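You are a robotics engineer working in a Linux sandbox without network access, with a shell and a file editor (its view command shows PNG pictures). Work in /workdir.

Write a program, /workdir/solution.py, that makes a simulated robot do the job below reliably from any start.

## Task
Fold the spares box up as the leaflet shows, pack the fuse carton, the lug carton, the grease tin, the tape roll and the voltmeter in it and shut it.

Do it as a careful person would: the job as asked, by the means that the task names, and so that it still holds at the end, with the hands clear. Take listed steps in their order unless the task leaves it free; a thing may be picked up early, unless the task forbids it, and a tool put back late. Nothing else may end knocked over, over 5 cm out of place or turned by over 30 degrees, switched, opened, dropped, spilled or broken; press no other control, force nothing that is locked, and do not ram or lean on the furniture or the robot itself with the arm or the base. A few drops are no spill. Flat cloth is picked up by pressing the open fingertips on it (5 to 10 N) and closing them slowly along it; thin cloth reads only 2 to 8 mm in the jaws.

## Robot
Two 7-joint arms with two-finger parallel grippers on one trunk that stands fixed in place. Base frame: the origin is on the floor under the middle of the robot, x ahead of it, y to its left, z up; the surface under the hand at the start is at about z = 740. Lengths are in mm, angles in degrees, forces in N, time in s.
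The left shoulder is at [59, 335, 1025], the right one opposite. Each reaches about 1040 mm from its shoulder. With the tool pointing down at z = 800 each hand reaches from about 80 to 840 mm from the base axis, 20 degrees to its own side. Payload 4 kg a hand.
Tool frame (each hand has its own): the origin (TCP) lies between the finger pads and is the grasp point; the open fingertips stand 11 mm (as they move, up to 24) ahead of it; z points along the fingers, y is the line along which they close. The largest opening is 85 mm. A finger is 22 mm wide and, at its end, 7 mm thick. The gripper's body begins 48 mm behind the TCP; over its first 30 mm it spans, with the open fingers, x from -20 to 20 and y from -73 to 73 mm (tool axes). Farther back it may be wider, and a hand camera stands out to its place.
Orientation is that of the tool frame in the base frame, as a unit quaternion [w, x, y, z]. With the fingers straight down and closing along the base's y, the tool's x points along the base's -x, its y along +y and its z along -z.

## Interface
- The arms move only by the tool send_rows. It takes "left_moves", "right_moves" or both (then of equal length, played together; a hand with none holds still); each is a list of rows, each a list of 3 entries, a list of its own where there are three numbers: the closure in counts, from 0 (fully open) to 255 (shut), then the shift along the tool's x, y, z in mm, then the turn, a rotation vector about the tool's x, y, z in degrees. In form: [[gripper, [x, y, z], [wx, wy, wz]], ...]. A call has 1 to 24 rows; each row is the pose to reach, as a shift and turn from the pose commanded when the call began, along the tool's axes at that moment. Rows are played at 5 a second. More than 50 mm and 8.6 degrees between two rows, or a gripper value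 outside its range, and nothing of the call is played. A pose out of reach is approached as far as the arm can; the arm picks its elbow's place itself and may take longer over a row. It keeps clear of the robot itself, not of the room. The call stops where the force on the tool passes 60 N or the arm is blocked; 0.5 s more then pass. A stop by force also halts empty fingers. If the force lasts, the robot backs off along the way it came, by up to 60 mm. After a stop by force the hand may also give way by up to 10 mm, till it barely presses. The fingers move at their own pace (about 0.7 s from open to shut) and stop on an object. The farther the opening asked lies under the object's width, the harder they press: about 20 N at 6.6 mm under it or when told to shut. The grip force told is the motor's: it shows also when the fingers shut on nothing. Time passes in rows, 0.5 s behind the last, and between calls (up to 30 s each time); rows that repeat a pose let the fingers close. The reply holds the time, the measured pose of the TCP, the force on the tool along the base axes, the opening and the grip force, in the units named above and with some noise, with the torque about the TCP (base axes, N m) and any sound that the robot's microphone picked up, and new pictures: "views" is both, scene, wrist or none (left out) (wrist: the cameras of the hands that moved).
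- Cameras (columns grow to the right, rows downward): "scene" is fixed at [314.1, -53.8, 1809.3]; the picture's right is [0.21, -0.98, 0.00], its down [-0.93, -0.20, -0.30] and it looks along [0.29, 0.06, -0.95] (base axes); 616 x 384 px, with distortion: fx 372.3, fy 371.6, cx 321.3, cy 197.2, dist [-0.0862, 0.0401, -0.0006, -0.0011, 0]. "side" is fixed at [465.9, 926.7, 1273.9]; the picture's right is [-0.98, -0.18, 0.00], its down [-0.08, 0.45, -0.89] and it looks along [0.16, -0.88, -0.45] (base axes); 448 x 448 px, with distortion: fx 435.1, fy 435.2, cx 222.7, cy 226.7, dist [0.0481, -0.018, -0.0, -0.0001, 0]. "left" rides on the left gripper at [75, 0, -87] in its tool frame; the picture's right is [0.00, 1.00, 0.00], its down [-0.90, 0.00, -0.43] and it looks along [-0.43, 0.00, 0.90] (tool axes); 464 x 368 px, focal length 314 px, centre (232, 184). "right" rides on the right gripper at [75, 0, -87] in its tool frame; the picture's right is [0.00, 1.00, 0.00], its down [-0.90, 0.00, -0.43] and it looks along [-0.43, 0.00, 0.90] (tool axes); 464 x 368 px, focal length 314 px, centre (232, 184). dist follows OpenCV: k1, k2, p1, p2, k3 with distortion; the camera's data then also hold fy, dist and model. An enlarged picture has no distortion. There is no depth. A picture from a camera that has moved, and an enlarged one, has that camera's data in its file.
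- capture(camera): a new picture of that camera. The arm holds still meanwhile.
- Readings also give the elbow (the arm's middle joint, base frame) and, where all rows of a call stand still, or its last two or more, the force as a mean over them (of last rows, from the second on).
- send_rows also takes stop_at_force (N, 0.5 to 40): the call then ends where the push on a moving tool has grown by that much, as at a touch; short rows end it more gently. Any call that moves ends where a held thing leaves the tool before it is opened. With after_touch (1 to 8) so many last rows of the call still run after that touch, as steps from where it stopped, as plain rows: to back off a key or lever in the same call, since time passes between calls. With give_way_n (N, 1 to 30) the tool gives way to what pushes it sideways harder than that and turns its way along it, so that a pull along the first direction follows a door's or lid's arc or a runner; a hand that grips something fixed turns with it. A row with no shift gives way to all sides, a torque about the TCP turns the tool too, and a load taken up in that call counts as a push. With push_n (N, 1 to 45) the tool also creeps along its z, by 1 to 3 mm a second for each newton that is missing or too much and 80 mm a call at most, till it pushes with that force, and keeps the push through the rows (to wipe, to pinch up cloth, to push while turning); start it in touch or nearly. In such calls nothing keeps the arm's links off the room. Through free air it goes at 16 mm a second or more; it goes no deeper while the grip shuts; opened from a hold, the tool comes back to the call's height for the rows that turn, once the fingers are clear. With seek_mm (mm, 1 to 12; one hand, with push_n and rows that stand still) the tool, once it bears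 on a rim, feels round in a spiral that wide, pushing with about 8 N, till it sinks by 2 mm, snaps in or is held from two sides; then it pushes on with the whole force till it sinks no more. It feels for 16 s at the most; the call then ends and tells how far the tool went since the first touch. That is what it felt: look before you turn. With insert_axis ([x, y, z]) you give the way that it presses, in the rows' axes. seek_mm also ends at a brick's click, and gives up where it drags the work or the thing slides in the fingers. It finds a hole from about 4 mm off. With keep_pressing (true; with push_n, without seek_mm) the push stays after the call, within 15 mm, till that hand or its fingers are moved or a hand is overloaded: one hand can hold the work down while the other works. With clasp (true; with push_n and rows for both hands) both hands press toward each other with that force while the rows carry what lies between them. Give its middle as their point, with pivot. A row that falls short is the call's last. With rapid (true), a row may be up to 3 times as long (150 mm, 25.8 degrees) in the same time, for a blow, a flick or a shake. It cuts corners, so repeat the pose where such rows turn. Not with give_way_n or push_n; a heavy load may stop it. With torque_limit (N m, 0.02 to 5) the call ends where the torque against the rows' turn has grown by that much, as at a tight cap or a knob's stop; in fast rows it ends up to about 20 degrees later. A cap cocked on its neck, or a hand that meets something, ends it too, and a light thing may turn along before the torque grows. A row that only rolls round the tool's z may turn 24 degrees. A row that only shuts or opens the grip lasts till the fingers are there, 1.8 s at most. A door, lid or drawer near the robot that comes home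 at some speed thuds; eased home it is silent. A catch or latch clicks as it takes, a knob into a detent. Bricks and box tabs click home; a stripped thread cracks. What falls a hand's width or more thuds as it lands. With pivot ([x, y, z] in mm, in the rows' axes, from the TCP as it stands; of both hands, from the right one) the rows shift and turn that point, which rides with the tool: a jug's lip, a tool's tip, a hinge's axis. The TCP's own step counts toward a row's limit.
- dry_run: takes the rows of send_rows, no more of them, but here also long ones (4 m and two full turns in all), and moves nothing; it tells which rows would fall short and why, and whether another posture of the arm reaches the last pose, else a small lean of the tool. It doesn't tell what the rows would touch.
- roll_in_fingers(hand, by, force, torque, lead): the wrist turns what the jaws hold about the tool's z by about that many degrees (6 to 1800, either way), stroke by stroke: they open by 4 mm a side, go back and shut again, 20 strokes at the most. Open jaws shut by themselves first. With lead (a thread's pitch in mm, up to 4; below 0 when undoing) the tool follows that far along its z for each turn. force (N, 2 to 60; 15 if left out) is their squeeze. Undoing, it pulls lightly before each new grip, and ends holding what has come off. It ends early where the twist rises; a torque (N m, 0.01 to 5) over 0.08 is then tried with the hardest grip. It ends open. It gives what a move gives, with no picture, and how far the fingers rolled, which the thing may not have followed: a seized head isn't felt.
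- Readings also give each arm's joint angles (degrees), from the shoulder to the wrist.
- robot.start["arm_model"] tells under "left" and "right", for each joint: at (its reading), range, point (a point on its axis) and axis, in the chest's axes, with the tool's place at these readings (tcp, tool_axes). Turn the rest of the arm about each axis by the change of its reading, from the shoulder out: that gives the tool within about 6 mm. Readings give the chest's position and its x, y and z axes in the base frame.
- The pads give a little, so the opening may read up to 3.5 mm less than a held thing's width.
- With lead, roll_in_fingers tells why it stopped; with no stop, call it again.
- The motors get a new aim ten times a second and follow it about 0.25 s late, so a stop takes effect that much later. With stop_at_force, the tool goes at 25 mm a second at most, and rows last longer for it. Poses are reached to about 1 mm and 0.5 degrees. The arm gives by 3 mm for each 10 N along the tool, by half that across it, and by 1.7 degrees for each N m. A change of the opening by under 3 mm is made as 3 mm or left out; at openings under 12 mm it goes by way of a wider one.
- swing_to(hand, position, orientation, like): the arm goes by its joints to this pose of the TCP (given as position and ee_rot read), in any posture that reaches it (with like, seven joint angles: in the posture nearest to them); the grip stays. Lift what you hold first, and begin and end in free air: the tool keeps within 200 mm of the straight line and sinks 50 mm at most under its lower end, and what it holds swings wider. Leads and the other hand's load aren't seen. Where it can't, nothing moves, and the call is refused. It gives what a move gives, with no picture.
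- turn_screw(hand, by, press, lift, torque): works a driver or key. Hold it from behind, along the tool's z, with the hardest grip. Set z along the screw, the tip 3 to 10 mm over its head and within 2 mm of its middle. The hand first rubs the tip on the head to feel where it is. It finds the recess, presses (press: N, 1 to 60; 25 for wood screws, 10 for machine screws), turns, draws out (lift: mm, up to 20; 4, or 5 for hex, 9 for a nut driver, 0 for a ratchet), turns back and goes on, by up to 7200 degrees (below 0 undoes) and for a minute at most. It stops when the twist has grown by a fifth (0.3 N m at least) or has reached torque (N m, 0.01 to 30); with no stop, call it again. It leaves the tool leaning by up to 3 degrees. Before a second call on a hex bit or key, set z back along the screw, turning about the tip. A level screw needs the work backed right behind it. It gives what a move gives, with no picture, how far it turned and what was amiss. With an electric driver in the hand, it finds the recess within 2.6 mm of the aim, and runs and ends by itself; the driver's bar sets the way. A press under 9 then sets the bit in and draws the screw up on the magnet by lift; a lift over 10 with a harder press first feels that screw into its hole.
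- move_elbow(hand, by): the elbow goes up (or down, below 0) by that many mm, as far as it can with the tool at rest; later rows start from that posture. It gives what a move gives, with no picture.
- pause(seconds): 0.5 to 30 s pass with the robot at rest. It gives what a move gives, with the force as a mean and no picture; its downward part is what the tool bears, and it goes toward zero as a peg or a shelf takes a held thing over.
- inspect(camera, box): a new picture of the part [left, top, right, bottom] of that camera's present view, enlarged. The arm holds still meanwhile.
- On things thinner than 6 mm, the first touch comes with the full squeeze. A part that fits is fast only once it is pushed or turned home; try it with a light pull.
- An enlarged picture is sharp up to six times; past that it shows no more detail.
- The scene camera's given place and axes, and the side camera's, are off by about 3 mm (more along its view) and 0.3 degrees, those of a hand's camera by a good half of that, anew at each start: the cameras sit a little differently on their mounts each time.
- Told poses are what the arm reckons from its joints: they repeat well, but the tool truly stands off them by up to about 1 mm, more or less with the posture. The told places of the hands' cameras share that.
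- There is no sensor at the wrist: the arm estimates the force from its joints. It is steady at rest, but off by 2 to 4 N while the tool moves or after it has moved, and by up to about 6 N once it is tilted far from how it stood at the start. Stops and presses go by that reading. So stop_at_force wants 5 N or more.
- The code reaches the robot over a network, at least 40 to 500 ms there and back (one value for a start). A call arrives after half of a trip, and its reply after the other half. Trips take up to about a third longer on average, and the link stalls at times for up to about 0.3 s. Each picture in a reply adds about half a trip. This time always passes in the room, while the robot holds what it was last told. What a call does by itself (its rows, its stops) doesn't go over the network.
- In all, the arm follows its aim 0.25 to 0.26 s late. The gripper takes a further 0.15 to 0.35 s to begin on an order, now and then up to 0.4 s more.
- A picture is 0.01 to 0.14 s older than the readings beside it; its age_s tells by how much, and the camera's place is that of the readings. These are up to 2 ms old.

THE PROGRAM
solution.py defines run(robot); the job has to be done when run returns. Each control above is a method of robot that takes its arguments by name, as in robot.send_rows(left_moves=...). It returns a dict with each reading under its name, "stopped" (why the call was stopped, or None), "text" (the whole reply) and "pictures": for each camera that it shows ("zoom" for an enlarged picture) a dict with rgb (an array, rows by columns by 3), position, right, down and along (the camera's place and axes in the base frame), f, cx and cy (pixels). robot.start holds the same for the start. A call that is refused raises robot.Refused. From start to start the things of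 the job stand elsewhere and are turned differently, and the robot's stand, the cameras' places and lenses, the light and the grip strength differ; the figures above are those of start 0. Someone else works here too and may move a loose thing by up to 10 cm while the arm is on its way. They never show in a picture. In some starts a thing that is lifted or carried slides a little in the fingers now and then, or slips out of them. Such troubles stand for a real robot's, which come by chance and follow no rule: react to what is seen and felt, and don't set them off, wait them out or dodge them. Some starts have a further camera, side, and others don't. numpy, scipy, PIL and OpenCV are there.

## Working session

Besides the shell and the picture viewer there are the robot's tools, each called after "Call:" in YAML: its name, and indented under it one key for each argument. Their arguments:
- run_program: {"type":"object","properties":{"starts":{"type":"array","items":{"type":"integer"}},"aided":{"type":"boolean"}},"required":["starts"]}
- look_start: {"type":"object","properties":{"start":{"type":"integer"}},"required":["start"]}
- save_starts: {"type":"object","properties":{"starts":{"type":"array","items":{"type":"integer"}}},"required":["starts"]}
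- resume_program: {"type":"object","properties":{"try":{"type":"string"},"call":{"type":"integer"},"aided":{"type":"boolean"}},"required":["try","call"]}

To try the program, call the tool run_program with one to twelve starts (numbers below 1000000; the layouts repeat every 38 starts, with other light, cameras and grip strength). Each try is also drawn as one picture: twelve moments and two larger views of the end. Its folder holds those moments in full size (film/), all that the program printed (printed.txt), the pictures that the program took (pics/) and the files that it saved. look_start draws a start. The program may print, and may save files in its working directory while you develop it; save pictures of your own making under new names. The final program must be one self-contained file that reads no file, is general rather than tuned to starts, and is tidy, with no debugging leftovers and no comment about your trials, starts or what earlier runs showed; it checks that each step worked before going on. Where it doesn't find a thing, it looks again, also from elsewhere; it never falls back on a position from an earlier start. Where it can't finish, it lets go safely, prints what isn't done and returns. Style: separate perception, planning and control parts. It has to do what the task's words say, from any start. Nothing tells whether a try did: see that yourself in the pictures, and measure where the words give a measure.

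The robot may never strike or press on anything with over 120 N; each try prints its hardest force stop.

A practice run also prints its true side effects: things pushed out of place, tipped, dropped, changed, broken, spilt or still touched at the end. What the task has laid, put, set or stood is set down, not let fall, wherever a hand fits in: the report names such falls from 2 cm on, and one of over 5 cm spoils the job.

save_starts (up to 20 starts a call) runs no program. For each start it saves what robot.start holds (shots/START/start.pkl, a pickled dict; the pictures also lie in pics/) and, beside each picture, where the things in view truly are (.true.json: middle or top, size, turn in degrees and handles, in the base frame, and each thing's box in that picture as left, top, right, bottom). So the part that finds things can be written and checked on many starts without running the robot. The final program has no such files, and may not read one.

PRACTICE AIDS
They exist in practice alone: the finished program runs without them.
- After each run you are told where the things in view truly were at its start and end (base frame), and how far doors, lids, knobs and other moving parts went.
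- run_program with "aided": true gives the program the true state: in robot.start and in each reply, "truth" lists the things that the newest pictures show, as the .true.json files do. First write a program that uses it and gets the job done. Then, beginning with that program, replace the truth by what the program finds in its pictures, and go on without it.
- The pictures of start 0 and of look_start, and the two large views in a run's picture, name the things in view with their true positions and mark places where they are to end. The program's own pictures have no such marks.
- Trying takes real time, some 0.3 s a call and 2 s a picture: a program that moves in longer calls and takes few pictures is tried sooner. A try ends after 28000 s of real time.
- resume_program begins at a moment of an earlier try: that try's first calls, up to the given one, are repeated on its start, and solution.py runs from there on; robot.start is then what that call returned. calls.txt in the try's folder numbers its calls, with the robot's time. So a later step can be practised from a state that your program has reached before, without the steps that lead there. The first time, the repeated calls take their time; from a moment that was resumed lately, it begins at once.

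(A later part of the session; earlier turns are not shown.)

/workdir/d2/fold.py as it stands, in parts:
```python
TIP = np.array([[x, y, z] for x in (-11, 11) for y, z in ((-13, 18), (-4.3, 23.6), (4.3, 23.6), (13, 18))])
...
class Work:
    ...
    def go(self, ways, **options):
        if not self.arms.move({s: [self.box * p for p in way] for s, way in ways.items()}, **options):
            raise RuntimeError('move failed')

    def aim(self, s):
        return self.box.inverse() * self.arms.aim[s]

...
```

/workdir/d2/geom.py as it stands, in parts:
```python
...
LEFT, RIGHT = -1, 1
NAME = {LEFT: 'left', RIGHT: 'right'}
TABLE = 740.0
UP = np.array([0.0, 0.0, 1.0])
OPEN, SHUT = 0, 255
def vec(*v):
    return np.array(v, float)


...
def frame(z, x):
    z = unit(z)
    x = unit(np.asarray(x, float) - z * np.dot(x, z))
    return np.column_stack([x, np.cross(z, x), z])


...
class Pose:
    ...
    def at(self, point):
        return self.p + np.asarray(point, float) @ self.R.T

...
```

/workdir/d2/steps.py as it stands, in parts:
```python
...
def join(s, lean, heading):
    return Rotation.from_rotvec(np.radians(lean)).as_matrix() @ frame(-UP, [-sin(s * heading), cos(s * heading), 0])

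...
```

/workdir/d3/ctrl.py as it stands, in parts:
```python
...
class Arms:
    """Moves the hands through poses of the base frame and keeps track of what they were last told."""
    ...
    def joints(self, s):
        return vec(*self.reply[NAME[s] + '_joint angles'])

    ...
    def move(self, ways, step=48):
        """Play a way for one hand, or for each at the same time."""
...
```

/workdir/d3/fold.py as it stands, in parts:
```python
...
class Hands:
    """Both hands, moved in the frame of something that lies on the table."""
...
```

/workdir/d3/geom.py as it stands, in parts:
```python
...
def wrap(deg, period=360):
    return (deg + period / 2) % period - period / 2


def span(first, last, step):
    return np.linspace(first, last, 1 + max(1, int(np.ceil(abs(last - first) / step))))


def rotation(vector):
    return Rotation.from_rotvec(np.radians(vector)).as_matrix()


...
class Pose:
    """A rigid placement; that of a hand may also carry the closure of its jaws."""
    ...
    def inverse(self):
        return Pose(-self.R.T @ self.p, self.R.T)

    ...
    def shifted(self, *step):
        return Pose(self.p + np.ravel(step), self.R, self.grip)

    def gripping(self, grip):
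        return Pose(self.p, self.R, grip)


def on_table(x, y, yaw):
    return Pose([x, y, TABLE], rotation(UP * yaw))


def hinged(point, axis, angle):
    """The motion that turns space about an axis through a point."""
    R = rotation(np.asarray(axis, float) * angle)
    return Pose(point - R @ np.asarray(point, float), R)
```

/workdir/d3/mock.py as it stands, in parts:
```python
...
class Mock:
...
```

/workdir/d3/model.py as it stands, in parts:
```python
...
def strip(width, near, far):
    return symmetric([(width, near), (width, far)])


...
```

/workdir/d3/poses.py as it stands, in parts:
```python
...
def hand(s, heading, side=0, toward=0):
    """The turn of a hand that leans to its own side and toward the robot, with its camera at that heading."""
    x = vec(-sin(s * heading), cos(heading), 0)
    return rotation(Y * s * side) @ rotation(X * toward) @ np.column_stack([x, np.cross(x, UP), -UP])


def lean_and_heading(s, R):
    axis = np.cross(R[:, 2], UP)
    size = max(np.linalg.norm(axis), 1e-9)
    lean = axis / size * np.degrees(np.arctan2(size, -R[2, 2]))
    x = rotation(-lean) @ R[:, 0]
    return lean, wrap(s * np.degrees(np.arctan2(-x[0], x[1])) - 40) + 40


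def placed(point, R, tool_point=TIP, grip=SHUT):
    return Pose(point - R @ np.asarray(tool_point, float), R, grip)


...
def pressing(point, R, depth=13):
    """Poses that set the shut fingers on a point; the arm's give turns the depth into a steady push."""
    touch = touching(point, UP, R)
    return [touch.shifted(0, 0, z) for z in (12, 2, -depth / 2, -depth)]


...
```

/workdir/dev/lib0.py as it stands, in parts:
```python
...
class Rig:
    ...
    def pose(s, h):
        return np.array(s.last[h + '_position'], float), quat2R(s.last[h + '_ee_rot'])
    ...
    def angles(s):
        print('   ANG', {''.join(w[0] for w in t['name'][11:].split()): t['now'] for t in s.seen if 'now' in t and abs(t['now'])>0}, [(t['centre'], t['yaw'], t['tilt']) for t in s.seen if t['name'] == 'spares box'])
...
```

```bash
cd /workdir/d3; cat > plan.py <<'E'

# ======================================================================== planning: the table

Spot = namedtuple('Spot', 'x y yaw')     # where something lies, in the base frame

SHOULDER = {LEFT: vec(60, 335, 1025), RIGHT: vec(60, -335, 1025)}
WRIST = vec(0, 0, -310)         # the wrist's middle in the tool's frame
REACH = 705                     # the farthest that the wrist should go from its shoulder
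STAND = (420, 193)              # width and depth of the leaflet's stand

BLANK = [strip(148, -131, 125), strip(104, -174, 296), strip(135, 125, 252)]
FINGER_ROOM = BLANK + [strip(215, -20, 20), strip(180, 130, 205), strip(75, -205, 0)]
HAND_ROOM = BLANK + [strip(235, 0, 165), strip(170, 0, 200)]


def distance(rectangles, spot, points):
    """From each of the points to the nearest of the rectangles, which are given in the spot's own frame."""
    local = on_table(*spot).inverse().at(points)[..., :2]
    nearest = np.inf
    for corners in rectangles:
        beyond = np.maximum(np.min(corners, axis=0) - local, local - np.max(corners, axis=0))
        nearest = np.minimum(nearest, np.linalg.norm(np.maximum(beyond, 0), axis=-1) + np.minimum(beyond.max(axis=-1), 0))
    return nearest


def rim_points(rectangles, spot):
    corners = np.array(rectangles, float)
    points = np.concatenate([corners + t * (np.roll(corners, 1, axis=1) - corners) for t in np.arange(0, 1, 0.125)])
    return on_table(*spot).at(np.pad(points.reshape(-1, 2), ((0, 0), (0, 1))))


def footprint(name):
    spare = SPARES[name]
    shrink = 0.88 if spare.round else 1
    return [strip(shrink * spare.length / 2, -shrink * spare.width / 2, shrink * spare.width / 2)]


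def from_stand(stand, points):
    """Distance from the stand, whose spot is the right end of its front edge, with x along that edge."""
    return distance([[(0, 0), (STAND[0], -STAND[1])]], stand, points) if stand else np.full(np.shape(points)[:-1], np.inf)


def between(first, last, t):
    """The blank part of the way from one spot to another, turning about its middle."""
    a, b = (on_table(*spot).at(MIDDLE) for spot in (first, last))
    yaw = first.yaw + t * wrap(last.yaw - first.yaw)
    x, y, _ = a + t * (b - a) - rotation(UP * yaw) @ MIDDLE
    return Spot(x, y, yaw)


def sweep(route):
    """The spots that the blank passes along a route."""
    spots = []
    for a, b in zip(route, route[1:]):
        length = np.hypot(b.x - a.x, b.y - a.y) + 4 * abs(wrap(b.yaw - a.yaw))
        spots += [between(a, b, t) for t in span(0, 1, 40 / max(length, 40))]
    return spots


def room_left(route, points):
    """How far the points stay from the blank on its route, and from the fingers' room at its end."""
    gaps = [distance(BLANK, spot, points) for spot in sweep(route)]
    return np.min(gaps + [distance(FINGER_ROOM, route[-1], points)], axis=0)


def in_the_way(route, spares):
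    names = list(spares)
    points = np.array([rim_points(footprint(name), spares[name]) for name in names])
    return [name for name, gap in zip(names, room_left(route, points).min(axis=1)) if gap < 8]


def plan_route(blank, spares, stand):
    """Where the blank is to be folded, and its way there: clear of the stand and, if it can be, of the spares."""
    def squeeze(shape, spot, margin):
        return max(0, margin - from_stand(stand, rim_points(shape, spot)).min())

    def cost(route):
        goal = route[-1]
        margin = min(15, from_stand(stand, rim_points(BLANK, blank)).min())
        return (squeeze(HAND_ROOM, goal, 15) + max(squeeze(BLANK, spot, margin) for spot in sweep(route))
                + 4 * len(in_the_way(route, spares)) + 3 * len(route) + 0.01 * np.hypot(goal.x - blank.x, goal.y - blank.y)
                + ((goal.y + 50) / 55) ** 2 + ((goal.x - 495) / 12) ** 2)
    goals = [Spot(x, y, SQUARE) for x in (475, 485, 495, 505) for y in range(-190, 11, 10)]
    goals = sorted(goals, key=lambda goal: cost([blank, goal]))[:3]
    routes = [[blank, goal] for goal in goals]
    for goal, t, dx, dy in itertools.product(goals[:1], (0, 0.5, 1), (-80, -40, 0, 40), (-100, -50, 0, 50)):
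        via = between(blank, goal, 0.5)
        via = between(via, Spot(via.x, via.y, blank.yaw + t * wrap(goal.yaw - blank.yaw)), 1)
        routes.append([blank, Spot(via.x + dx, via.y + dy, via.yaw), goal])
    return min(routes, key=cost)


def parking(name, spares, stand, route, limit=720):
    """The nearest free spot for a spare, no nearer to the table's front edge than things are known to lie."""
    spot = spares[name]
    front = min([other.x for other in spares.values()] + [route[0].x - 30])
    grid = np.array([(x, y, TABLE) for x in np.arange(front, limit, 10) for y in np.arange(-480, 441, 10)])
    room = [room_left(route, grid) - 55, from_stand(stand, grid) - 85]
    room += [np.hypot(grid[:, 0] - other.x, grid[:, 1] - other.y) - 110 for key, other in spares.items() if key != name]
    cost = np.hypot(grid[:, 0] - spot.x, grid[:, 1] - spot.y) - 20 * np.minimum(0, room).sum(axis=0)
    return Spot(*grid[cost.argmin(), :2], spot.yaw)


def stretch(s, pose):
    return np.linalg.norm(pose.at(WRIST) - SHOULDER[s])


def in_reach(s, pose):
    """The pose, leaned about the fingertips toward its shoulder as far as the reach asks."""
    axis = np.cross(UP, SHOULDER[s] - pose.p)
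    for lean in range(0, 40, 2):
        leaned = hinged(pose.at(TIP), axis / np.linalg.norm(axis), lean) * pose
        if stretch(s, leaned) < REACH:
            break
    return leaned


def upright(s, x, y, height, jaws):
    """The upright hand with the jaws along that direction of the base frame."""
    return placed(vec(x, y, TABLE + height), rotation(UP * jaws) @ np.column_stack([Y, X, -UP]))


def finger_room(name, jaws, spares, stand):
    """The gap between the open fingers round a spare and whatever lies near it."""
    spot, reach = spares[name], SPARES[name].length / 2 + 21
    points = rim_points([strip(reach, -12, 12)], Spot(spot.x, spot.y, jaws))
    gaps = [distance(footprint(key), other, points).min() for key, other in spares.items() if key != name]
    return min(gaps + [from_stand(stand, points).min() - 10, 25])


def plan_grasp(name, spares, stand, goal, present):
    """The hand and the jaws' directions at the spare and at its goal; `present` has the hands' turns."""
    spare, spot = SPARES[name], spares[name]
    options = []
    for s, first, last in itertools.product(NAME, range(0, 360, 15 if spare.round else 180), (0, 180)):
        pick, place = spot.yaw + spare.jaws + first, goal.yaw + spare.jaws + last
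        poses = upright(s, spot.x, spot.y, 100, pick), upright(s, goal.x, goal.y, 100, place)
        headings = [lean_and_heading(s, R)[1] for R in (present[s], poses[0].R, poses[1].R)]
        camera = from_stand(stand, poses[0].at(95 * X))
        cost = (max(stretch(s, pose) for pose in poses) + 0.5 * stretch(s, poses[0])
                + 0.1 * np.abs(np.diff(headings)).sum() + 5 * sum(max(0, abs(h - 30) - 110) for h in headings[1:])
                - 5 * finger_room(name, pick, spares, stand) + 5 * max(0, 10 - camera))
        options.append((cost, s, pick, place))
    return min(options)[1:]

E
cat > job.py <<'E'

# ======================================================================== the job

POSTURE = vec(-9, 21, 0, 75, -25, 88, 101)      # joint angles for the survey pose with the elbow up
WORK = on_table(0, 0, SQUARE)                   # the base frame with the box's directions
GRASP_HEIGHT = 6                                # of the fingertips over the foot of a spare


class Unfinished(Exception):
    """The job can't be carried on."""


def survey_pose(s, shift=(0, 0)):
    return placed(vec(s * 250 + shift[0], 520 + shift[1], 340), hand(s, INWARD, 25))


def drag_blank(arms, first, last):
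    """Press two fingers on the blank and slide it."""
    turn = wrap(last.yaw - first.yaw)
    across = rotation(UP * (SQUARE - first.yaw - turn / 2)) @ X

    def way(s):
        spots = [between(first, last, t) for t in span(0, 1, 1 / count)]
        points = [WORK.inverse().at(on_table(*spot).at(MIDDLE + s * 80 * across + CARD * UP)) for spot in spots]
        touches = [pressing(point, hand(s, INWARD, 35), 9) for point in points]
        return touches[0] + [touch[-1] for touch in touches + touches[-1:]] + touches[-1][2::-1]
    count = max(2, (np.hypot(last.x - first.x, last.y - first.y) + 2 * abs(turn)) / 15)
    hands, ways = Hands(arms, WORK), {s: way(s) for s in NAME}
    hands.reach({s: way[:1] for s, way in ways.items()}, 60)
    hands.go({s: way[1:] for s, way in ways.items()})


class Job:
    def __init__(self, robot):
        self.arms = Arms(robot)
        self.eyes = Eyes(self.arms)
        self.packed = []

    @property
    def hands(self):
        return Hands(self.arms, on_table(*self.eyes.box))

    def angle(self, name):
        return self.eyes.angles.get(name, 0)

    # ---------------------------------------------------------------- looking

    def take_posture(self):
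        """Bring both hands high over the table, cameras inward, elbows up and wrists the right way round."""
        arms = self.arms
        rolls = {s: arms.joints(s)[6] for s in NAME}
        ways = {}
        for s in NAME:
            here = WORK.inverse() * arms.aim[s]
            here = here.shifted(0, 0, max(0, 220 - here.at(TIP)[2])).gripping(SHUT)
            heading = lean_and_heading(s, here.R)[1]
            roll = s * (INWARD - heading)
            ways[s] = [here]
        Hands(arms, WORK).go(ways)

    def run(self):
        pass

E
python - <<'E'
import sys,numpy as np,pickle; sys.path.insert(0,'/workdir/d3')
from mock import *
exec(''.join(open(f'/workdir/d3/{n}.py').read() for n in ('geom','model','poses','ctrl','fold','plan')))
for n in (4,7):
  m=Mock(n); a=Arms(m)
  for s in NAME:
    q0=a.joints(s); a.move({s:[Pose(a.aim[s].p,a.aim[s].R@rotation(UP*10))]}); print(n,s,q0.round(),(a.joints(s)-q0).round(1), lean_and_heading(s,on_table(0,0,-90).R.T@a.aim[s].R)[1])
E
```

```text
4 -1 [  22.   23.   38.   83.  -14.   78. -163.] [-1.4 -0.3 -2.2 -0.1  0.9 -0.2  9.1] 189.86730144316687
4 1 [  4.  35. -34.  76.  20.  75. 141.] [ 1.2 -0.5  2.4  0.1 -1.5 -0.4 -8.8] 170.04238309385528
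7 -1 [  9.  36. -31.  72.  18.  77. 141.] [-1.2  0.5 -2.4 -0.1  1.5  0.3  8.9] 189.881888050327
7 1 [  36.   39.   73.   90.  -38.   80. -140.] [ 0.7  1.3  2.5  0.  -1.7  1.2 -8.5] 169.9795894188776
```

```bash
cd /workdir; ls; ls d3 d3/tmp d2; wc -l d3/*.py; cat d3/geom.py d3/model.py
```

```text
d2
d3
dev
pics
runs
shots
solution.py
start0
tmp
d2:
ctrl.py
dbg.py
e1.py
fold.py
geom.py
mk.py
mk.sh
steps.py

d3:
ctrl.py
fold.py
geom.py
job.py
mock.py
model.py
plan.py
poses.py
   96 d3/ctrl.py
  227 d3/fold.py
   82 d3/geom.py
   63 d3/job.py
   69 d3/mock.py
   89 d3/model.py
  145 d3/plan.py
   81 d3/poses.py
  852 total
"""Folds the spares box as its leaflet shows, packs the five spares and shuts it.

Parts: geometry, models, perception, planning, control, and the job itself.
Lengths are in mm and angles in degrees. The box's frame has its origin on the table under
the middle of the base, y toward the lid, x to the right and z up.
"""
import itertools
import re
from collections import namedtuple

import cv2
import numpy as np
from scipy import ndimage
from scipy.spatial.transform import Rotation

# ======================================================================== geometry

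LEFT, RIGHT = -1, 1
NAME = {LEFT: 'left', RIGHT: 'right'}
TABLE = 740.0
X, Y, UP = np.eye(3)


def vec(*values):
    return np.array(values, float)


def sin(deg):
    return np.sin(np.radians(deg))


def cos(deg):
    return np.cos(np.radians(deg))


def wrap(deg, period=360):
    return (deg + period / 2) % period - period / 2


def span(first, last, step):
    return np.linspace(first, last, 1 + max(1, int(np.ceil(abs(last - first) / step))))


def rotation(vector):
    return Rotation.from_rotvec(np.radians(vector)).as_matrix()


def rotvec(R):
    return np.degrees(Rotation.from_matrix(R).as_rotvec())


class Pose:
    """A rigid placement; that of a hand may also carry the closure of its jaws."""

    def __init__(self, p, R, grip=None):
        self.p, self.R, self.grip = np.asarray(p, float), R, grip

    def __mul__(self, other):
        return Pose(self.at(other.p), self.R @ other.R, other.grip)

    def inverse(self):
        return Pose(-self.R.T @ self.p, self.R.T)

    def at(self, points):
        return self.p + np.asarray(points, float) @ self.R.T

    def shifted(self, *step):
        return Pose(self.p + np.ravel(step), self.R, self.grip)

    def gripping(self, grip):
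        return Pose(self.p, self.R, grip)


def on_table(x, y, yaw):
    return Pose([x, y, TABLE], rotation(UP * yaw))


def hinged(point, axis, angle):
    """The motion that turns space about an axis through a point."""
    R = rotation(np.asarray(axis, float) * angle)
    return Pose(point - R @ np.asarray(point, float), R)


# ======================================================================== models

CARD = 3.0          # thickness of the card
SIDE = 101.5        # the creases round the base lie at x = +-SIDE and y = +-END
END = 74.0
RIM = 48.3          # height of the rolled front wall
LID_CREASE = 119.1
FLAP_CREASE = 256.8
WING_CREASE = 97.0
MIDDLE = vec(0, 61, 0)      # middle of the flat blank
SQUARE = -90.0              # the yaw at which the lid points away from the robot

Panel = namedtuple('Panel', 'parent crease flat outline')


def symmetric(half):
    return half + [(-x, y) for x, y in reversed(half)]


def strip(width, near, far):
    return symmetric([(width, near), (width, far)])


def blank_panels():
    """Each panel with its parent, a point of its crease, the way it lies from there, and its flat outline."""
    panels = {
        'base': Panel(None, None, None, strip(SIDE, -END, END)),
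        'front wall': Panel('base', (0, -END), -Y, strip(103.3, -END, -119.3)),
        'wall top': Panel('front wall', (0, -119.3), -Y, strip(99, -119.3, -125.9)),
        'inner wall': Panel('wall top', (0, -125.9), -Y, symmetric(
            [(99, -125.9), (96, -170.3), (73, -170.3), (71, -173.3), (39, -173.3), (37, -170.3)])),
        'back wall': Panel('base', (0, END), Y, strip(101.8, END, LID_CREASE)),
        'lid': Panel('back wall', (0, LID_CREASE), Y, strip(98, LID_CREASE, 258)),
        'lid flap': Panel('lid', (0, FLAP_CREASE), Y, symmetric([(92.8, FLAP_CREASE), (80.7, 295.7)])),
    }
    for s, name in NAME.items():
        def mirrored(*points):
            return [(s * x, y) for x, y in points]
        panels[name + ' side'] = Panel('base', (s * SIDE, 0), s * X, mirrored(
            (SIDE, -71), (147.3, -71), (147.3, 71), (SIDE, 71)))
        panels[name + ' front ear'] = Panel(name + ' side', (0, -70.7), -Y, mirrored(
            (105.2, -70.7), (145.7, -70.7), (145.7, -109.5), (135.5, -130), (105.2, -130)))
        panels[name + ' back ear'] = Panel(name + ' side', (0, 70.5), Y, mirrored(
            (105.2, 70.5), (145.7, 70.5), (145.7, 104), (135.5, 124.3), (105.2, 124.3)))
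        panels[name + ' lid wing'] = Panel('lid', (s * WING_CREASE, 0), s * X, mirrored(
            (97, 126.5), (104, 128), (115, 134), (125, 146), (134.8, 165), (134.8, 237), (97, 251.9)))
    return panels


PANELS = blank_panels()
CREASES = [name for name in PANELS if name != 'base']


def folded(angles):
    """Where the flat blank's points go, panel by panel, in the box's frame."""
    poses = {'base': Pose(np.zeros(3), np.eye(3))}
    for name in CREASES:
        parent, crease, flat, _ = PANELS[name]
        poses[name] = poses[parent]
        if angles.get(name):
            poses[name] = poses[parent] * hinged(vec(*crease, CARD / 2), np.cross(flat, UP), angles[name])
    return poses


# A spare's size, its place and yaw in the box, and the jaws' direction from its length; in packing order.
Spare = namedtuple('Spare', 'length width height round place yaw jaws')
SPARES = {
    'voltmeter': Spare(58, 36, 20, False, (60, 23), 90, 90),
    'tape roll': Spare(52, 52, 19, True, (-3, 24), 0, 0),
    'grease tin': Spare(48, 48, 19, True, (-60, 22), 55, 0),
    'fuse carton': Spare(66, 40, 18, False, (44, -31), 0, 0),
    'lug carton': Spare(70, 38, 20, False, (-42, -32), 0, 0),
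}

OPEN, SHUT = 0, 255
TIP = vec(0, 0, 23.6)       # the end of the shut fingers in the tool's frame, and their corners
TIP_CORNERS = np.array([[x, y, z] for x in (-11, 11) for y, z in ((-13, 18), (-4.3, 23.6), (4.3, 23.6), (13, 18))])
INWARD, AWAY, OUTWARD = 90, 0, -90      # where a hand's camera faces


def closure(opening):
    return SHUT if opening <= 0 else int(round((85 - opening) * 3))


def tip_depth(opening):
    """How far the fingertips stand ahead of the TCP at this opening."""
    return np.sqrt(57 ** 2 - (opening / 2 - 6.4) ** 2) - 33
ls: cannot access 'd3/tmp': No such file or directory
```

```bash
cd /workdir; cat d3/poses.py d3/ctrl.py
```

```text
# ======================================================================== planning: hand poses


def hand(s, heading, side=0, toward=0):
    """The turn of a hand that leans to its own side and toward the robot, with its camera at that heading."""
    x = vec(-sin(s * heading), cos(heading), 0)
    return rotation(Y * s * side) @ rotation(X * toward) @ np.column_stack([x, np.cross(x, UP), -UP])


def lean_and_heading(s, R):
    axis = np.cross(R[:, 2], UP)
    size = max(np.linalg.norm(axis), 1e-9)
    lean = axis / size * np.degrees(np.arctan2(size, -R[2, 2]))
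    x = rotation(-lean) @ R[:, 0]
    return lean, wrap(s * np.degrees(np.arctan2(-x[0], x[1])) - 40) + 40


def placed(point, R, tool_point=TIP, grip=SHUT):
    return Pose(point - R @ np.asarray(tool_point, float), R, grip)


def touching(point, normal, R):
    """The shut fingers touch a plane at a point, from the side that its normal points to."""
    depth = -(TIP_CORNERS @ R.T) @ normal
    weight = np.exp((depth - depth.max()) / 1.5)
    contact = weight @ TIP_CORNERS / weight.sum()
    return placed(point + (depth.max() + (R @ contact) @ normal) * normal, R, contact)


def jaw(point, R, toward, opening):
    """The open hand with the end of one pad at a point: that of the finger on the side `toward`."""
    side = np.sign(R[:, 1] @ toward)
    return placed(point, R, [0, side * max(opening, 10) / 2, tip_depth(opening)], closure(opening))


def grounded(pose, height):
    """The shut hand shifted up or down till its lowest corner is at that height."""
    return pose.shifted(0, 0, height - pose.at(TIP_CORNERS)[:, 2].min())


def pressing(point, R, depth=13):
    """Poses that set the shut fingers on a point; the arm's give turns the depth into a steady push."""
    touch = touching(point, UP, R)
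    return [touch.shifted(0, 0, z) for z in (12, 2, -depth / 2, -depth)]


class Crease:
    """A crease through a point; its panel lies along `flat` at 0 degrees and along `raised` at 90."""

    def __init__(self, point, flat, raised=UP):
        self.point, self.flat, self.raised = vec(*point), flat, raised

    def outward(self, angle):
        return sin(angle) * self.flat - cos(angle) * self.raised

    def at(self, angle, radius, gap=0.0):
        """A point on the panel's outer face, or that far off it."""
        along = cos(angle) * self.flat + sin(angle) * self.raised
        return self.point + radius * along + (CARD / 2 + gap) * self.outward(angle)

    def push(self, angle, radius, R, gap=0.0):
        return touching(self.at(angle, radius, gap), self.outward(angle), R)


def transit(s, here, there, height):
    """A way up, round and across to a place over `there`, with the fingertips at least that high.

    The hand rolls the way that its last joint allows. Between leans of different directions
    it stands upright, which keeps the wrist from flipping over.
    """
    here, there = (pose.shifted(0, 0, max(0, height - pose.at(TIP)[2])) for pose in (here, there))
    (lean, first), (new_lean, last) = lean_and_heading(s, here.R), lean_and_heading(s, there.R)
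    way = [here]
    if abs(last - first) > 15:
        way += [Pose(here.p, rotation(lean) @ hand(s, h), there.grip) for h in span(first, last, 92)[1:]]
    sizes = np.linalg.norm(lean), np.linalg.norm(new_lean)
    if min(sizes) > 15 and lean @ new_lean < 0.5 * sizes[0] * sizes[1]:
        way.append(Pose((here.p + there.p) / 2, hand(s, last), there.grip))
    return way + [there]


# ======================================================================== control


class Blocked(Exception):
    """A move ended early: something was in the way, or a pose was out of reach."""


class Arms:
    """Moves the hands through poses of the base frame and keeps track of what they were last told."""

    def __init__(self, robot):
        self.robot, self.reply, self.clicks = robot, robot.start, 0
        self.aim = {s: self.measured(s).gripping(closure(min(85, self.opening(s)))) for s in NAME}

    def measured(self, s):
        w, x, y, z = self.reply[NAME[s] + '_ee_rot']
        return Pose(self.reply[NAME[s] + '_position'], Rotation.from_quat([x, y, z, w]).as_matrix())

    def force(self, s):
        return vec(*self.reply[NAME[s] + '_contact_force'])

    def opening(self, s):
        return self.reply[NAME[s] + '_opening']

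    def joints(self, s):
        return vec(*self.reply[NAME[s] + '_joint angles'])

    def call(self, control, **arguments):
        self.reply = getattr(self.robot, control)(**arguments)
        self.clicks += sum(line.count('click') for line in self.reply['text'].split('\n') if 'heard' in line)

    def wait(self, seconds):
        self.call('pause', seconds=seconds)

    def picture(self, camera):
        return self.robot.capture(camera=camera)['pictures'][camera]

    def rows(self, s, way, step):
        """The way cut into rows that are short enough."""
        rows, a = [], self.aim[s]
        for b in way:
            turn, shift = rotvec(a.R.T @ b.R), b.p - a.p
            only_rolls = np.linalg.norm(shift) < 0.01 and np.hypot(*turn[:2]) < 0.01
            count = max(np.linalg.norm(shift) / step, np.linalg.norm(turn) / (23 if only_rolls else 8.4))
            count = max(1, int(np.ceil(count - 1e-6)))
            grip = a.grip if b.grip is None else b.grip
            rows += [Pose(a.p + shift * k, a.R @ rotation(turn * k), grip) for k in np.arange(1, count + 1) / count]
            a = rows[-1]
        return rows

    def move(self, ways, step=48):
        """Play a way for one hand, or for each at the same time."""
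        rows = {s: self.rows(s, way, step) for s, way in ways.items()}
        for _ in range(12):
            count = max(map(len, rows.values()))
            rows = {s: r + [r[-1]] * (count - len(r)) for s, r in rows.items()}
            aims = dict(self.aim)
            played = self.send({s: r[:24] for s, r in rows.items()})
            if played == count:
                return
            rest = {s: rows[s][played:] if s in rows else [aims[s]] for s in NAME
                    if s in rows or self.reply['stopped']}
            rows = {s: self.rows(s, way, step) for s, way in rest.items()}
        raise Blocked('the move keeps being stopped')

    def send(self, rows):
        """Play one call; returns how many of its rows are done."""
        moves = {}
        for s, poses in rows.items():
            steps = [self.aim[s].inverse() * pose for pose in poses]
            moves[NAME[s] + '_moves'] = [[q.grip, q.p.tolist(), rotvec(q.R).tolist()] for q in steps]
        self.call('send_rows', **moves)
        played, stopped = len(poses), self.reply['stopped']
        if stopped:
            row = re.search(r'row (\d+)', stopped)
            played = int(row.group(1)) - 1 if row else 0
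        for s in NAME:
            told = rows[s][min(played, len(poses) - 1)] if s in rows else self.aim[s]
            short = NAME[s] + ' hand out of reach' in self.reply['text']
            self.aim[s] = self.measured(s).gripping(told.grip) if stopped or short else told
        if stopped and 'left the tool' not in stopped:
            raise Blocked(stopped.split(';')[0])
        if 'out of reach' in self.reply['text']:
            raise Blocked('a pose is out of reach')
        return played

    def swing(self, s, pose, like):
        """Take up the pose, in free air, in the posture nearest to those joint angles."""
        x, y, z, w = Rotation.from_matrix(pose.R).as_quat()
        try:
            self.call('swing_to', hand=NAME[s], position=pose.p.tolist(), orientation=[w, x, y, z], like=list(like))
        except self.robot.Refused:
            return
        self.aim[s] = self.measured(s).gripping(self.aim[s].grip) if self.reply['stopped'] else pose
```

```bash
cd /workdir; cat d3/fold.py
```

```text
# ======================================================================== control: the folds

FRONT, BACK = LEFT, RIGHT       # the hands that work on the front wall and on the lid


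class Hands:
    """Both hands, moved in the frame of something that lies on the table."""

    def __init__(self, arms, frame):
        self.arms, self.frame = arms, frame

    def aim(self, s):
        return self.frame.inverse() * self.arms.aim[s]

    def go(self, ways, step=48):
        self.arms.move({s: [self.frame * pose for pose in way] for s, way in ways.items()}, step)

    def reach(self, ways, height=90):
        """Like go, with a free way to over each hand's first pose before it."""
        self.go({s: transit(s, self.aim(s), way[0], height) + way for s, way in ways.items()})


def holding(s, x, lean=45):
    return pressing(vec(x, 0, CARD), hand(s, INWARD, lean))


def scooping(s, point, lean=35):
    """The part-open hand with its lower finger as a wedge under a side."""
    return jaw(point, hand(s, AWAY, lean), s * X, 40)


def tilt_by_edge(hands):
    """Raise the flat blank by friction on its right edge; that starts the crease of the left side."""
    def at(angle, reach=242):
        point = vec(reach * cos(angle) - SIDE, 30, reach * sin(angle) - 0.5)
        return placed(point, hand(RIGHT, INWARD), TIP + 11 * X)
    clear = at(0, 260)
    hands.reach({LEFT: holding(LEFT, -SIDE), RIGHT: [clear.shifted(0, 0, 20), clear.shifted(0, 0, 8)]})
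    creep = [at(0, reach) for reach in span(257, 242, 3.75)] + [at(angle) for angle in (0, 0.5, 1, 1.5, 2, 3, 4)]
    hands.go({RIGHT: creep + [at(angle) for angle in span(5.5, 42, 2.2)] + [at(42)] * 5
              + [at(angle) for angle in span(39, 0.5, 3.5)] + [at(0.5, 267)]})


def tilt_by_side(hands, s):
    """Raise the blank by its started side; that starts the crease of the other."""
    far = Crease((-s * SIDE, 0, 4), s * X)
    hands.reach({-s: holding(-s, -s * SIDE), s: [scooping(s, vec(s * 160, 0, z)) for z in (20, 4)]})
    angles = [*span(3, 45, 4), *[45] * 6, *span(41, 3, 5)]
    hands.go({s: [scooping(s, vec(s * x, 0, 4)) for x in (146, 135)]
              + [scooping(s, far.at(angle, 230, -CARD / 2)) for angle in angles]
              + [scooping(s, vec(s * x, 0, 4)) for x in (137, 160)]})


def fold_side(hands, s):
    """Fold a started side far over and hold it there, so that it springs back to upright."""
    side = Crease((s * SIDE, 0, CARD / 2), s * X)

    def at(angle):
        return scooping(s, side.at(angle, 35), np.interp(angle, [125, 160], [35, 22]))
    hands.reach({-s: holding(-s, 0), s: [scooping(s, vec(s * 160, 0, z)) for z in (20, 4)]})
    hands.go({s: [scooping(s, vec(s * x, 0, 4)) for x in (148, 137)] + [at(angle) for angle in span(15, 160, 10)]})
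    hands.arms.wait(3.5)
    hands.go({s: [at(angle) for angle in span(148, 80, 14)] + [at(80).shifted(s * 20, 0, 5)]})


def fold_ear(hands, s, end):
    """Fold in the front (end = -1) or the back ear of a raised side."""
    ear, R = Crease((s * (SIDE + 1), end * 70.6, 14), end * Y, -s * X), hand(s, AWAY)
    radius = 42 - 2 * end
    ways = {s: [ear.push(-30, radius, R, 10)]}
    hold = holding(-s, -s * 5, 40)
    if np.linalg.norm(hands.aim(-s).p - hold[-1].p) > 3:
        ways[-s] = hold
    hands.reach(ways, 80)
    hands.go({s: [ear.push(angle, radius, R) for angle in span(-20, 158, 14)]})
    hands.arms.wait(3.5)
    hands.go({s: [ear.push(angle, radius, R) for angle in span(143, 80, 21)] + [ear.push(80, radius, R, 6)]})


ROLL_X = BACK * 62      # where the front wall is rolled: near the hand that holds the box


def holding_side(lift=0, grip=SHUT, height=10):
    """The pinch on a side, with the box rolled by that angle about the foot of the other side."""
    point = vec(BACK * (2 * SIDE * cos(lift) - SIDE), 32, height + 2 * SIDE * sin(lift))
    return placed(point, hand(BACK, AWAY, 0, -18), grip=grip)


def take_side(hands, front_way):
    over = holding_side(grip=closure(50))
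    hands.reach({FRONT: front_way, BACK: [over.shifted(BACK * 3, 0, 35), over.shifted(BACK, 0, 0)]})
    hands.go({BACK: [holding_side()]})


def roll_front_wall(hands):
    """Raise the front wall and crease its top and inner part over the ears. The side stays pinched."""
    def finger(lean):
        return hand(FRONT, INWARD, 0, lean)
    ready = touching(vec(ROLL_X, -194, CARD), UP, finger(35))
    take_side(hands, [ready])
    lowering = [holding_side(lift) for lift in (12, 8, 4, 1)] + [holding_side(height=z) for z in (3, -4)]
    hands.go({BACK: [holding_side(lift) for lift in (2, 5, 9, 12, 12, 12)] + lowering,
              FRONT: [ready.shifted(0, y, 0) for y in (0, 0, 0, 0, 6, 12, 17, 22, 27, 32, 32, 32)]})
    wall = Crease((ROLL_X, -END, CARD / 2), -Y)
    top = Crease((ROLL_X, -END, RIM - CARD / 2), -Y)
    inner = Crease((ROLL_X, -67.4, RIM - CARD / 2), -Y)
    hands.go({FRONT: [wall.push(angle, 80, finger(35)) for angle in span(16, 90, 9)]
              + [top.push(90 + angle, 42, finger(35 - 35 * angle / 90)) for angle in span(0, 90, 12)]
              + [inner.push(180 + angle, 35, finger(0)) for angle in span(0, 54, 6)]})
    hands.arms.wait(2)
    hands.go({FRONT: [inner.push(angle, 35, finger(0)) for angle in (210, 180)]
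              + [placed(vec(ROLL_X, y, z), finger(lean)) for y, z, lean in ((-50, 75, 5), (-80, 90, 12), (-110, 95, 20))]})


def squeeze_front_wall(hands):
    """Catch the rolled wall in the jaws and squeeze it together, so that the tabs come over the slots."""
    def at(y, z, lean, opening=42):
        return jaw(vec(ROLL_X, y, z), hand(FRONT, INWARD, 0, lean), -Y, opening)
    catch = [at(y, z, 25) for y, z in ((-140, 80), (-135, 60), (-125, 45), (-110, 42), (-95, 42), (-84, 42), (-76, 41))]
    sink = [at(-75.3, z, lean) for z, lean in ((36, 22), (31, 18), (27, 14), (23, 10), (18, 6), (13, 3), (9, 0), (6, 0))]
    hands.go({FRONT: catch + sink})
    squeeze = [at(-75.5, z, 0, opening) for opening, z in ((36, 6), (30, 6), (24, 7), (18, 8), (12, 8), (0, 8))]
    hands.go({FRONT: [pose for pose in squeeze for _ in range(4)]})
    thickness = hands.arms.opening(FRONT)
    hands.go({FRONT: [squeeze[-1].gripping(closure(45))], BACK: [holding_side(grip=closure(40))]})
    return thickness


def press_tabs(hands):
    """Press on the wall's top, so that the tabs click into their slots."""
    hands.reach({FRONT: [placed(vec(0, -70, z), hand(FRONT, INWARD)) for z in (56, 48, 42, 36, 36, 60)]}, 75)


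def fold_flap(hands):
    """Raise the back wall by the lid's flap, then pinch the flap and fold it in."""
    hold = placed(vec(FRONT * 30, -70.7, 12), hand(FRONT, INWARD))
    x = BACK * 40

    def pitched(angle):
        return hinged(vec(0, -END - CARD / 2, 0), X, angle)

    def hook(pitch, back, opening):
        edge = (pitched(pitch) * folded({'back wall': back})['back wall']).at([x, 295.7, 0])
        return jaw(edge - 24 * UP, hand(BACK, OUTWARD, 28), Y, opening)

    def pinch(back, lid, flap, grip=SHUT):
        point = folded({'back wall': back, 'lid': lid, 'lid flap': flap})['lid flap'].at([x, FLAP_CREASE + 15, CARD / 2])
        return placed(point, rotation(X * (back + lid + flap - 90)) @ hand(BACK, OUTWARD, 28), grip=grip)
    hands.reach({FRONT: [hold.shifted(0, 0, z).gripping(closure(40)) for z in (45, 0)],
                 BACK: [hook(40, 0, 80).shifted(0, 32, 12)]})
    hands.go({FRONT: [hold]})
    hands.go({FRONT: [pitched(angle) * hold for angle in span(0, 40, 8)]})
    path = [(40 * (1 - t), 75 * t) for t in span(0, 1, 0.1)] + [(0, 83), (0, 91), (0, 99)]
    openings = np.linspace(80, 30, len(path))
    hands.go({BACK: [hook(40, 0, 80).shifted(0, 8, 0)] + [hook(*step, w) for step, w in zip(path, openings)],
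              FRONT: [pitched(pitch) * hold for pitch, _ in path[:1] + path]})
    hands.go({BACK: [pinch(88, 12, 0)] * 4})
    hands.go({BACK: [pinch(88 - 83 * t, 12 - 12 * t, 108 * t) for t in span(0, 1, 0.08)]})
    hands.arms.wait(2)
    hands.go({BACK: [pinch(5 + 15 * t, 0, 108 - 38 * t) for t in span(0.2, 1, 0.2)]})
    hands.go({BACK: [pinch(20, 0, 70, closure(70))], FRONT: [hold.gripping(closure(40))]})
    hands.go({BACK: [pinch(20, 0, 70, closure(70)).shifted(BACK * 50, -20, 80)], FRONT: [hands.aim(FRONT).shifted(0, 0, 70)]})


def fold_wing(hands, s, back):
    """Lay a finger under a wing of the hovering lid, press the lid flat and fold the wing far over."""
    R = hand(s, INWARD, 35, 25)

    def at(angle, gap=0):
        y = np.interp(angle, [45, 120], [185, 208])
        return Crease((s * WING_CREASE, y, CARD / 2), s * X).push(angle, 27, R, gap)

    def on_lid(angle):
        point = folded({'back wall': angle})['lid'].at([-s * 12, 200, CARD])
        return touching(point, UP, hand(-s, INWARD, 40, 15))
    under = grounded(at(33), 1.5)
    hands.reach({s: [under.shifted(s * 25, 0, 0), under], -s: [on_lid(back + 15)]}, 110)
    hands.go({-s: [on_lid(angle) for angle in span(back + 5, 1, 7)] + [on_lid(0).shifted(0, 0, z) for z in (-6, -13)]})
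    hands.go({s: [at(angle) for angle in span(45, 175, 13)]})
    hands.arms.wait(3.5)
    back_off = [at(angle) for angle in span(160, 80, 20)] + [at(80, 15), at(80, 15).shifted(s * 10, 0, 20)]
    hands.go({s: back_off, -s: [hands.aim(-s)] * (len(back_off) - 1) + [on_lid(angle) for angle in (-2, 1, 5, 10, 16, 25)]})


def lid_frame(back, lid):
    return folded({'back wall': back, 'lid': lid})['lid']


def lower_lid(hands, back):
    """With the front wall held down, push the back wall up and the lid over, till its wings are in the box."""
    R = hand(BACK, INWARD, 50)
    flank = np.vstack([TIP_CORNERS] + [TIP_CORNERS[[0, 3, 4, 7]] - depth * UP for depth in range(1, 32)])

    def push(back, lid):
        frame = lid_frame(back, lid)
        point = frame.at([BACK * 76, LID_CREASE + np.interp(back + lid, [15, 90], [105, 90]), 0])
        pose, normal = placed(point, R), frame.R[:, 2]
        points = pose.at(flank)
        return pose.shifted(-normal * ((points[np.abs(points[:, 0]) < 98.5] - point) @ normal).max())
    under = grounded(push(back, 0), 2)
    hold = pressing(vec(BACK * 10, -71, RIM), hand(FRONT, AWAY, 0, 38), 16)
    hands.reach({BACK: [under.shifted(BACK * 50, 0, 0), under], FRONT: hold}, 110)
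    hands.go({BACK: [push(angle, 0) for angle in span(back, 90, 8)] + [push(90, angle) for angle in span(6, 58, 6)]})
    hands.go({FRONT: [hold[1], hold[1].shifted(0, -30, 30), hold[1].shifted(0, -65, 65)]})


def fork(lid, along, gap=0, lean=38, opening=39):
    """The open hand astride the flap's crease: one fingertip on the lid, the other in front of the flap."""
    point = lid_frame(90, lid).at([0, FLAP_CREASE + along, -gap])
    return jaw(point, hand(FRONT, INWARD, 0, lean - 90 + lid), Y, opening)


def tuck_flap(hands):
    """Take the lid over, back the box from behind, turn the flap in behind the front wall and press the lid shut."""
    stop = touching(vec(0, END + CARD / 2, 22), Y, hand(BACK, AWAY, 25))
    hands.reach({FRONT: [fork(56, -13, 25, 48), fork(58, -13, 10, 46), fork(62, -13, 0, 42), fork(66, -13)]}, 130)
    here = hands.aim(BACK)
    hands.go({BACK: [here.shifted(0, 8, 15), here.shifted(0, 70, 20)]})
    hands.reach({BACK: [stop.shifted(0, 14, 45), stop.shifted(0, 10, 0), stop]}, 100)
    hands.go({FRONT: [fork(66, along) for along in span(-18, -42, 5)] + [fork(lid, -42) for lid in (69, 72, 75, 78, 80)]})
    let_go = [fork(80, -42, 0, 38 - 28 * t, 39 + 36 * t) for t in span(0.2, 1, 0.2)]
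    hands.go({FRONT: let_go + [fork(lid, -42, 0, 90 - lid, 75) for lid in (83, 86, 89, 91, 93)]})
    hands.arms.wait(2.5)
    hands.go({FRONT: [hands.aim(FRONT).shifted(0, 0, z) for z in (10, 60)],
              BACK: [stop, stop.shifted(0, 12, 0), stop.shifted(0, 15, 70)]})
```

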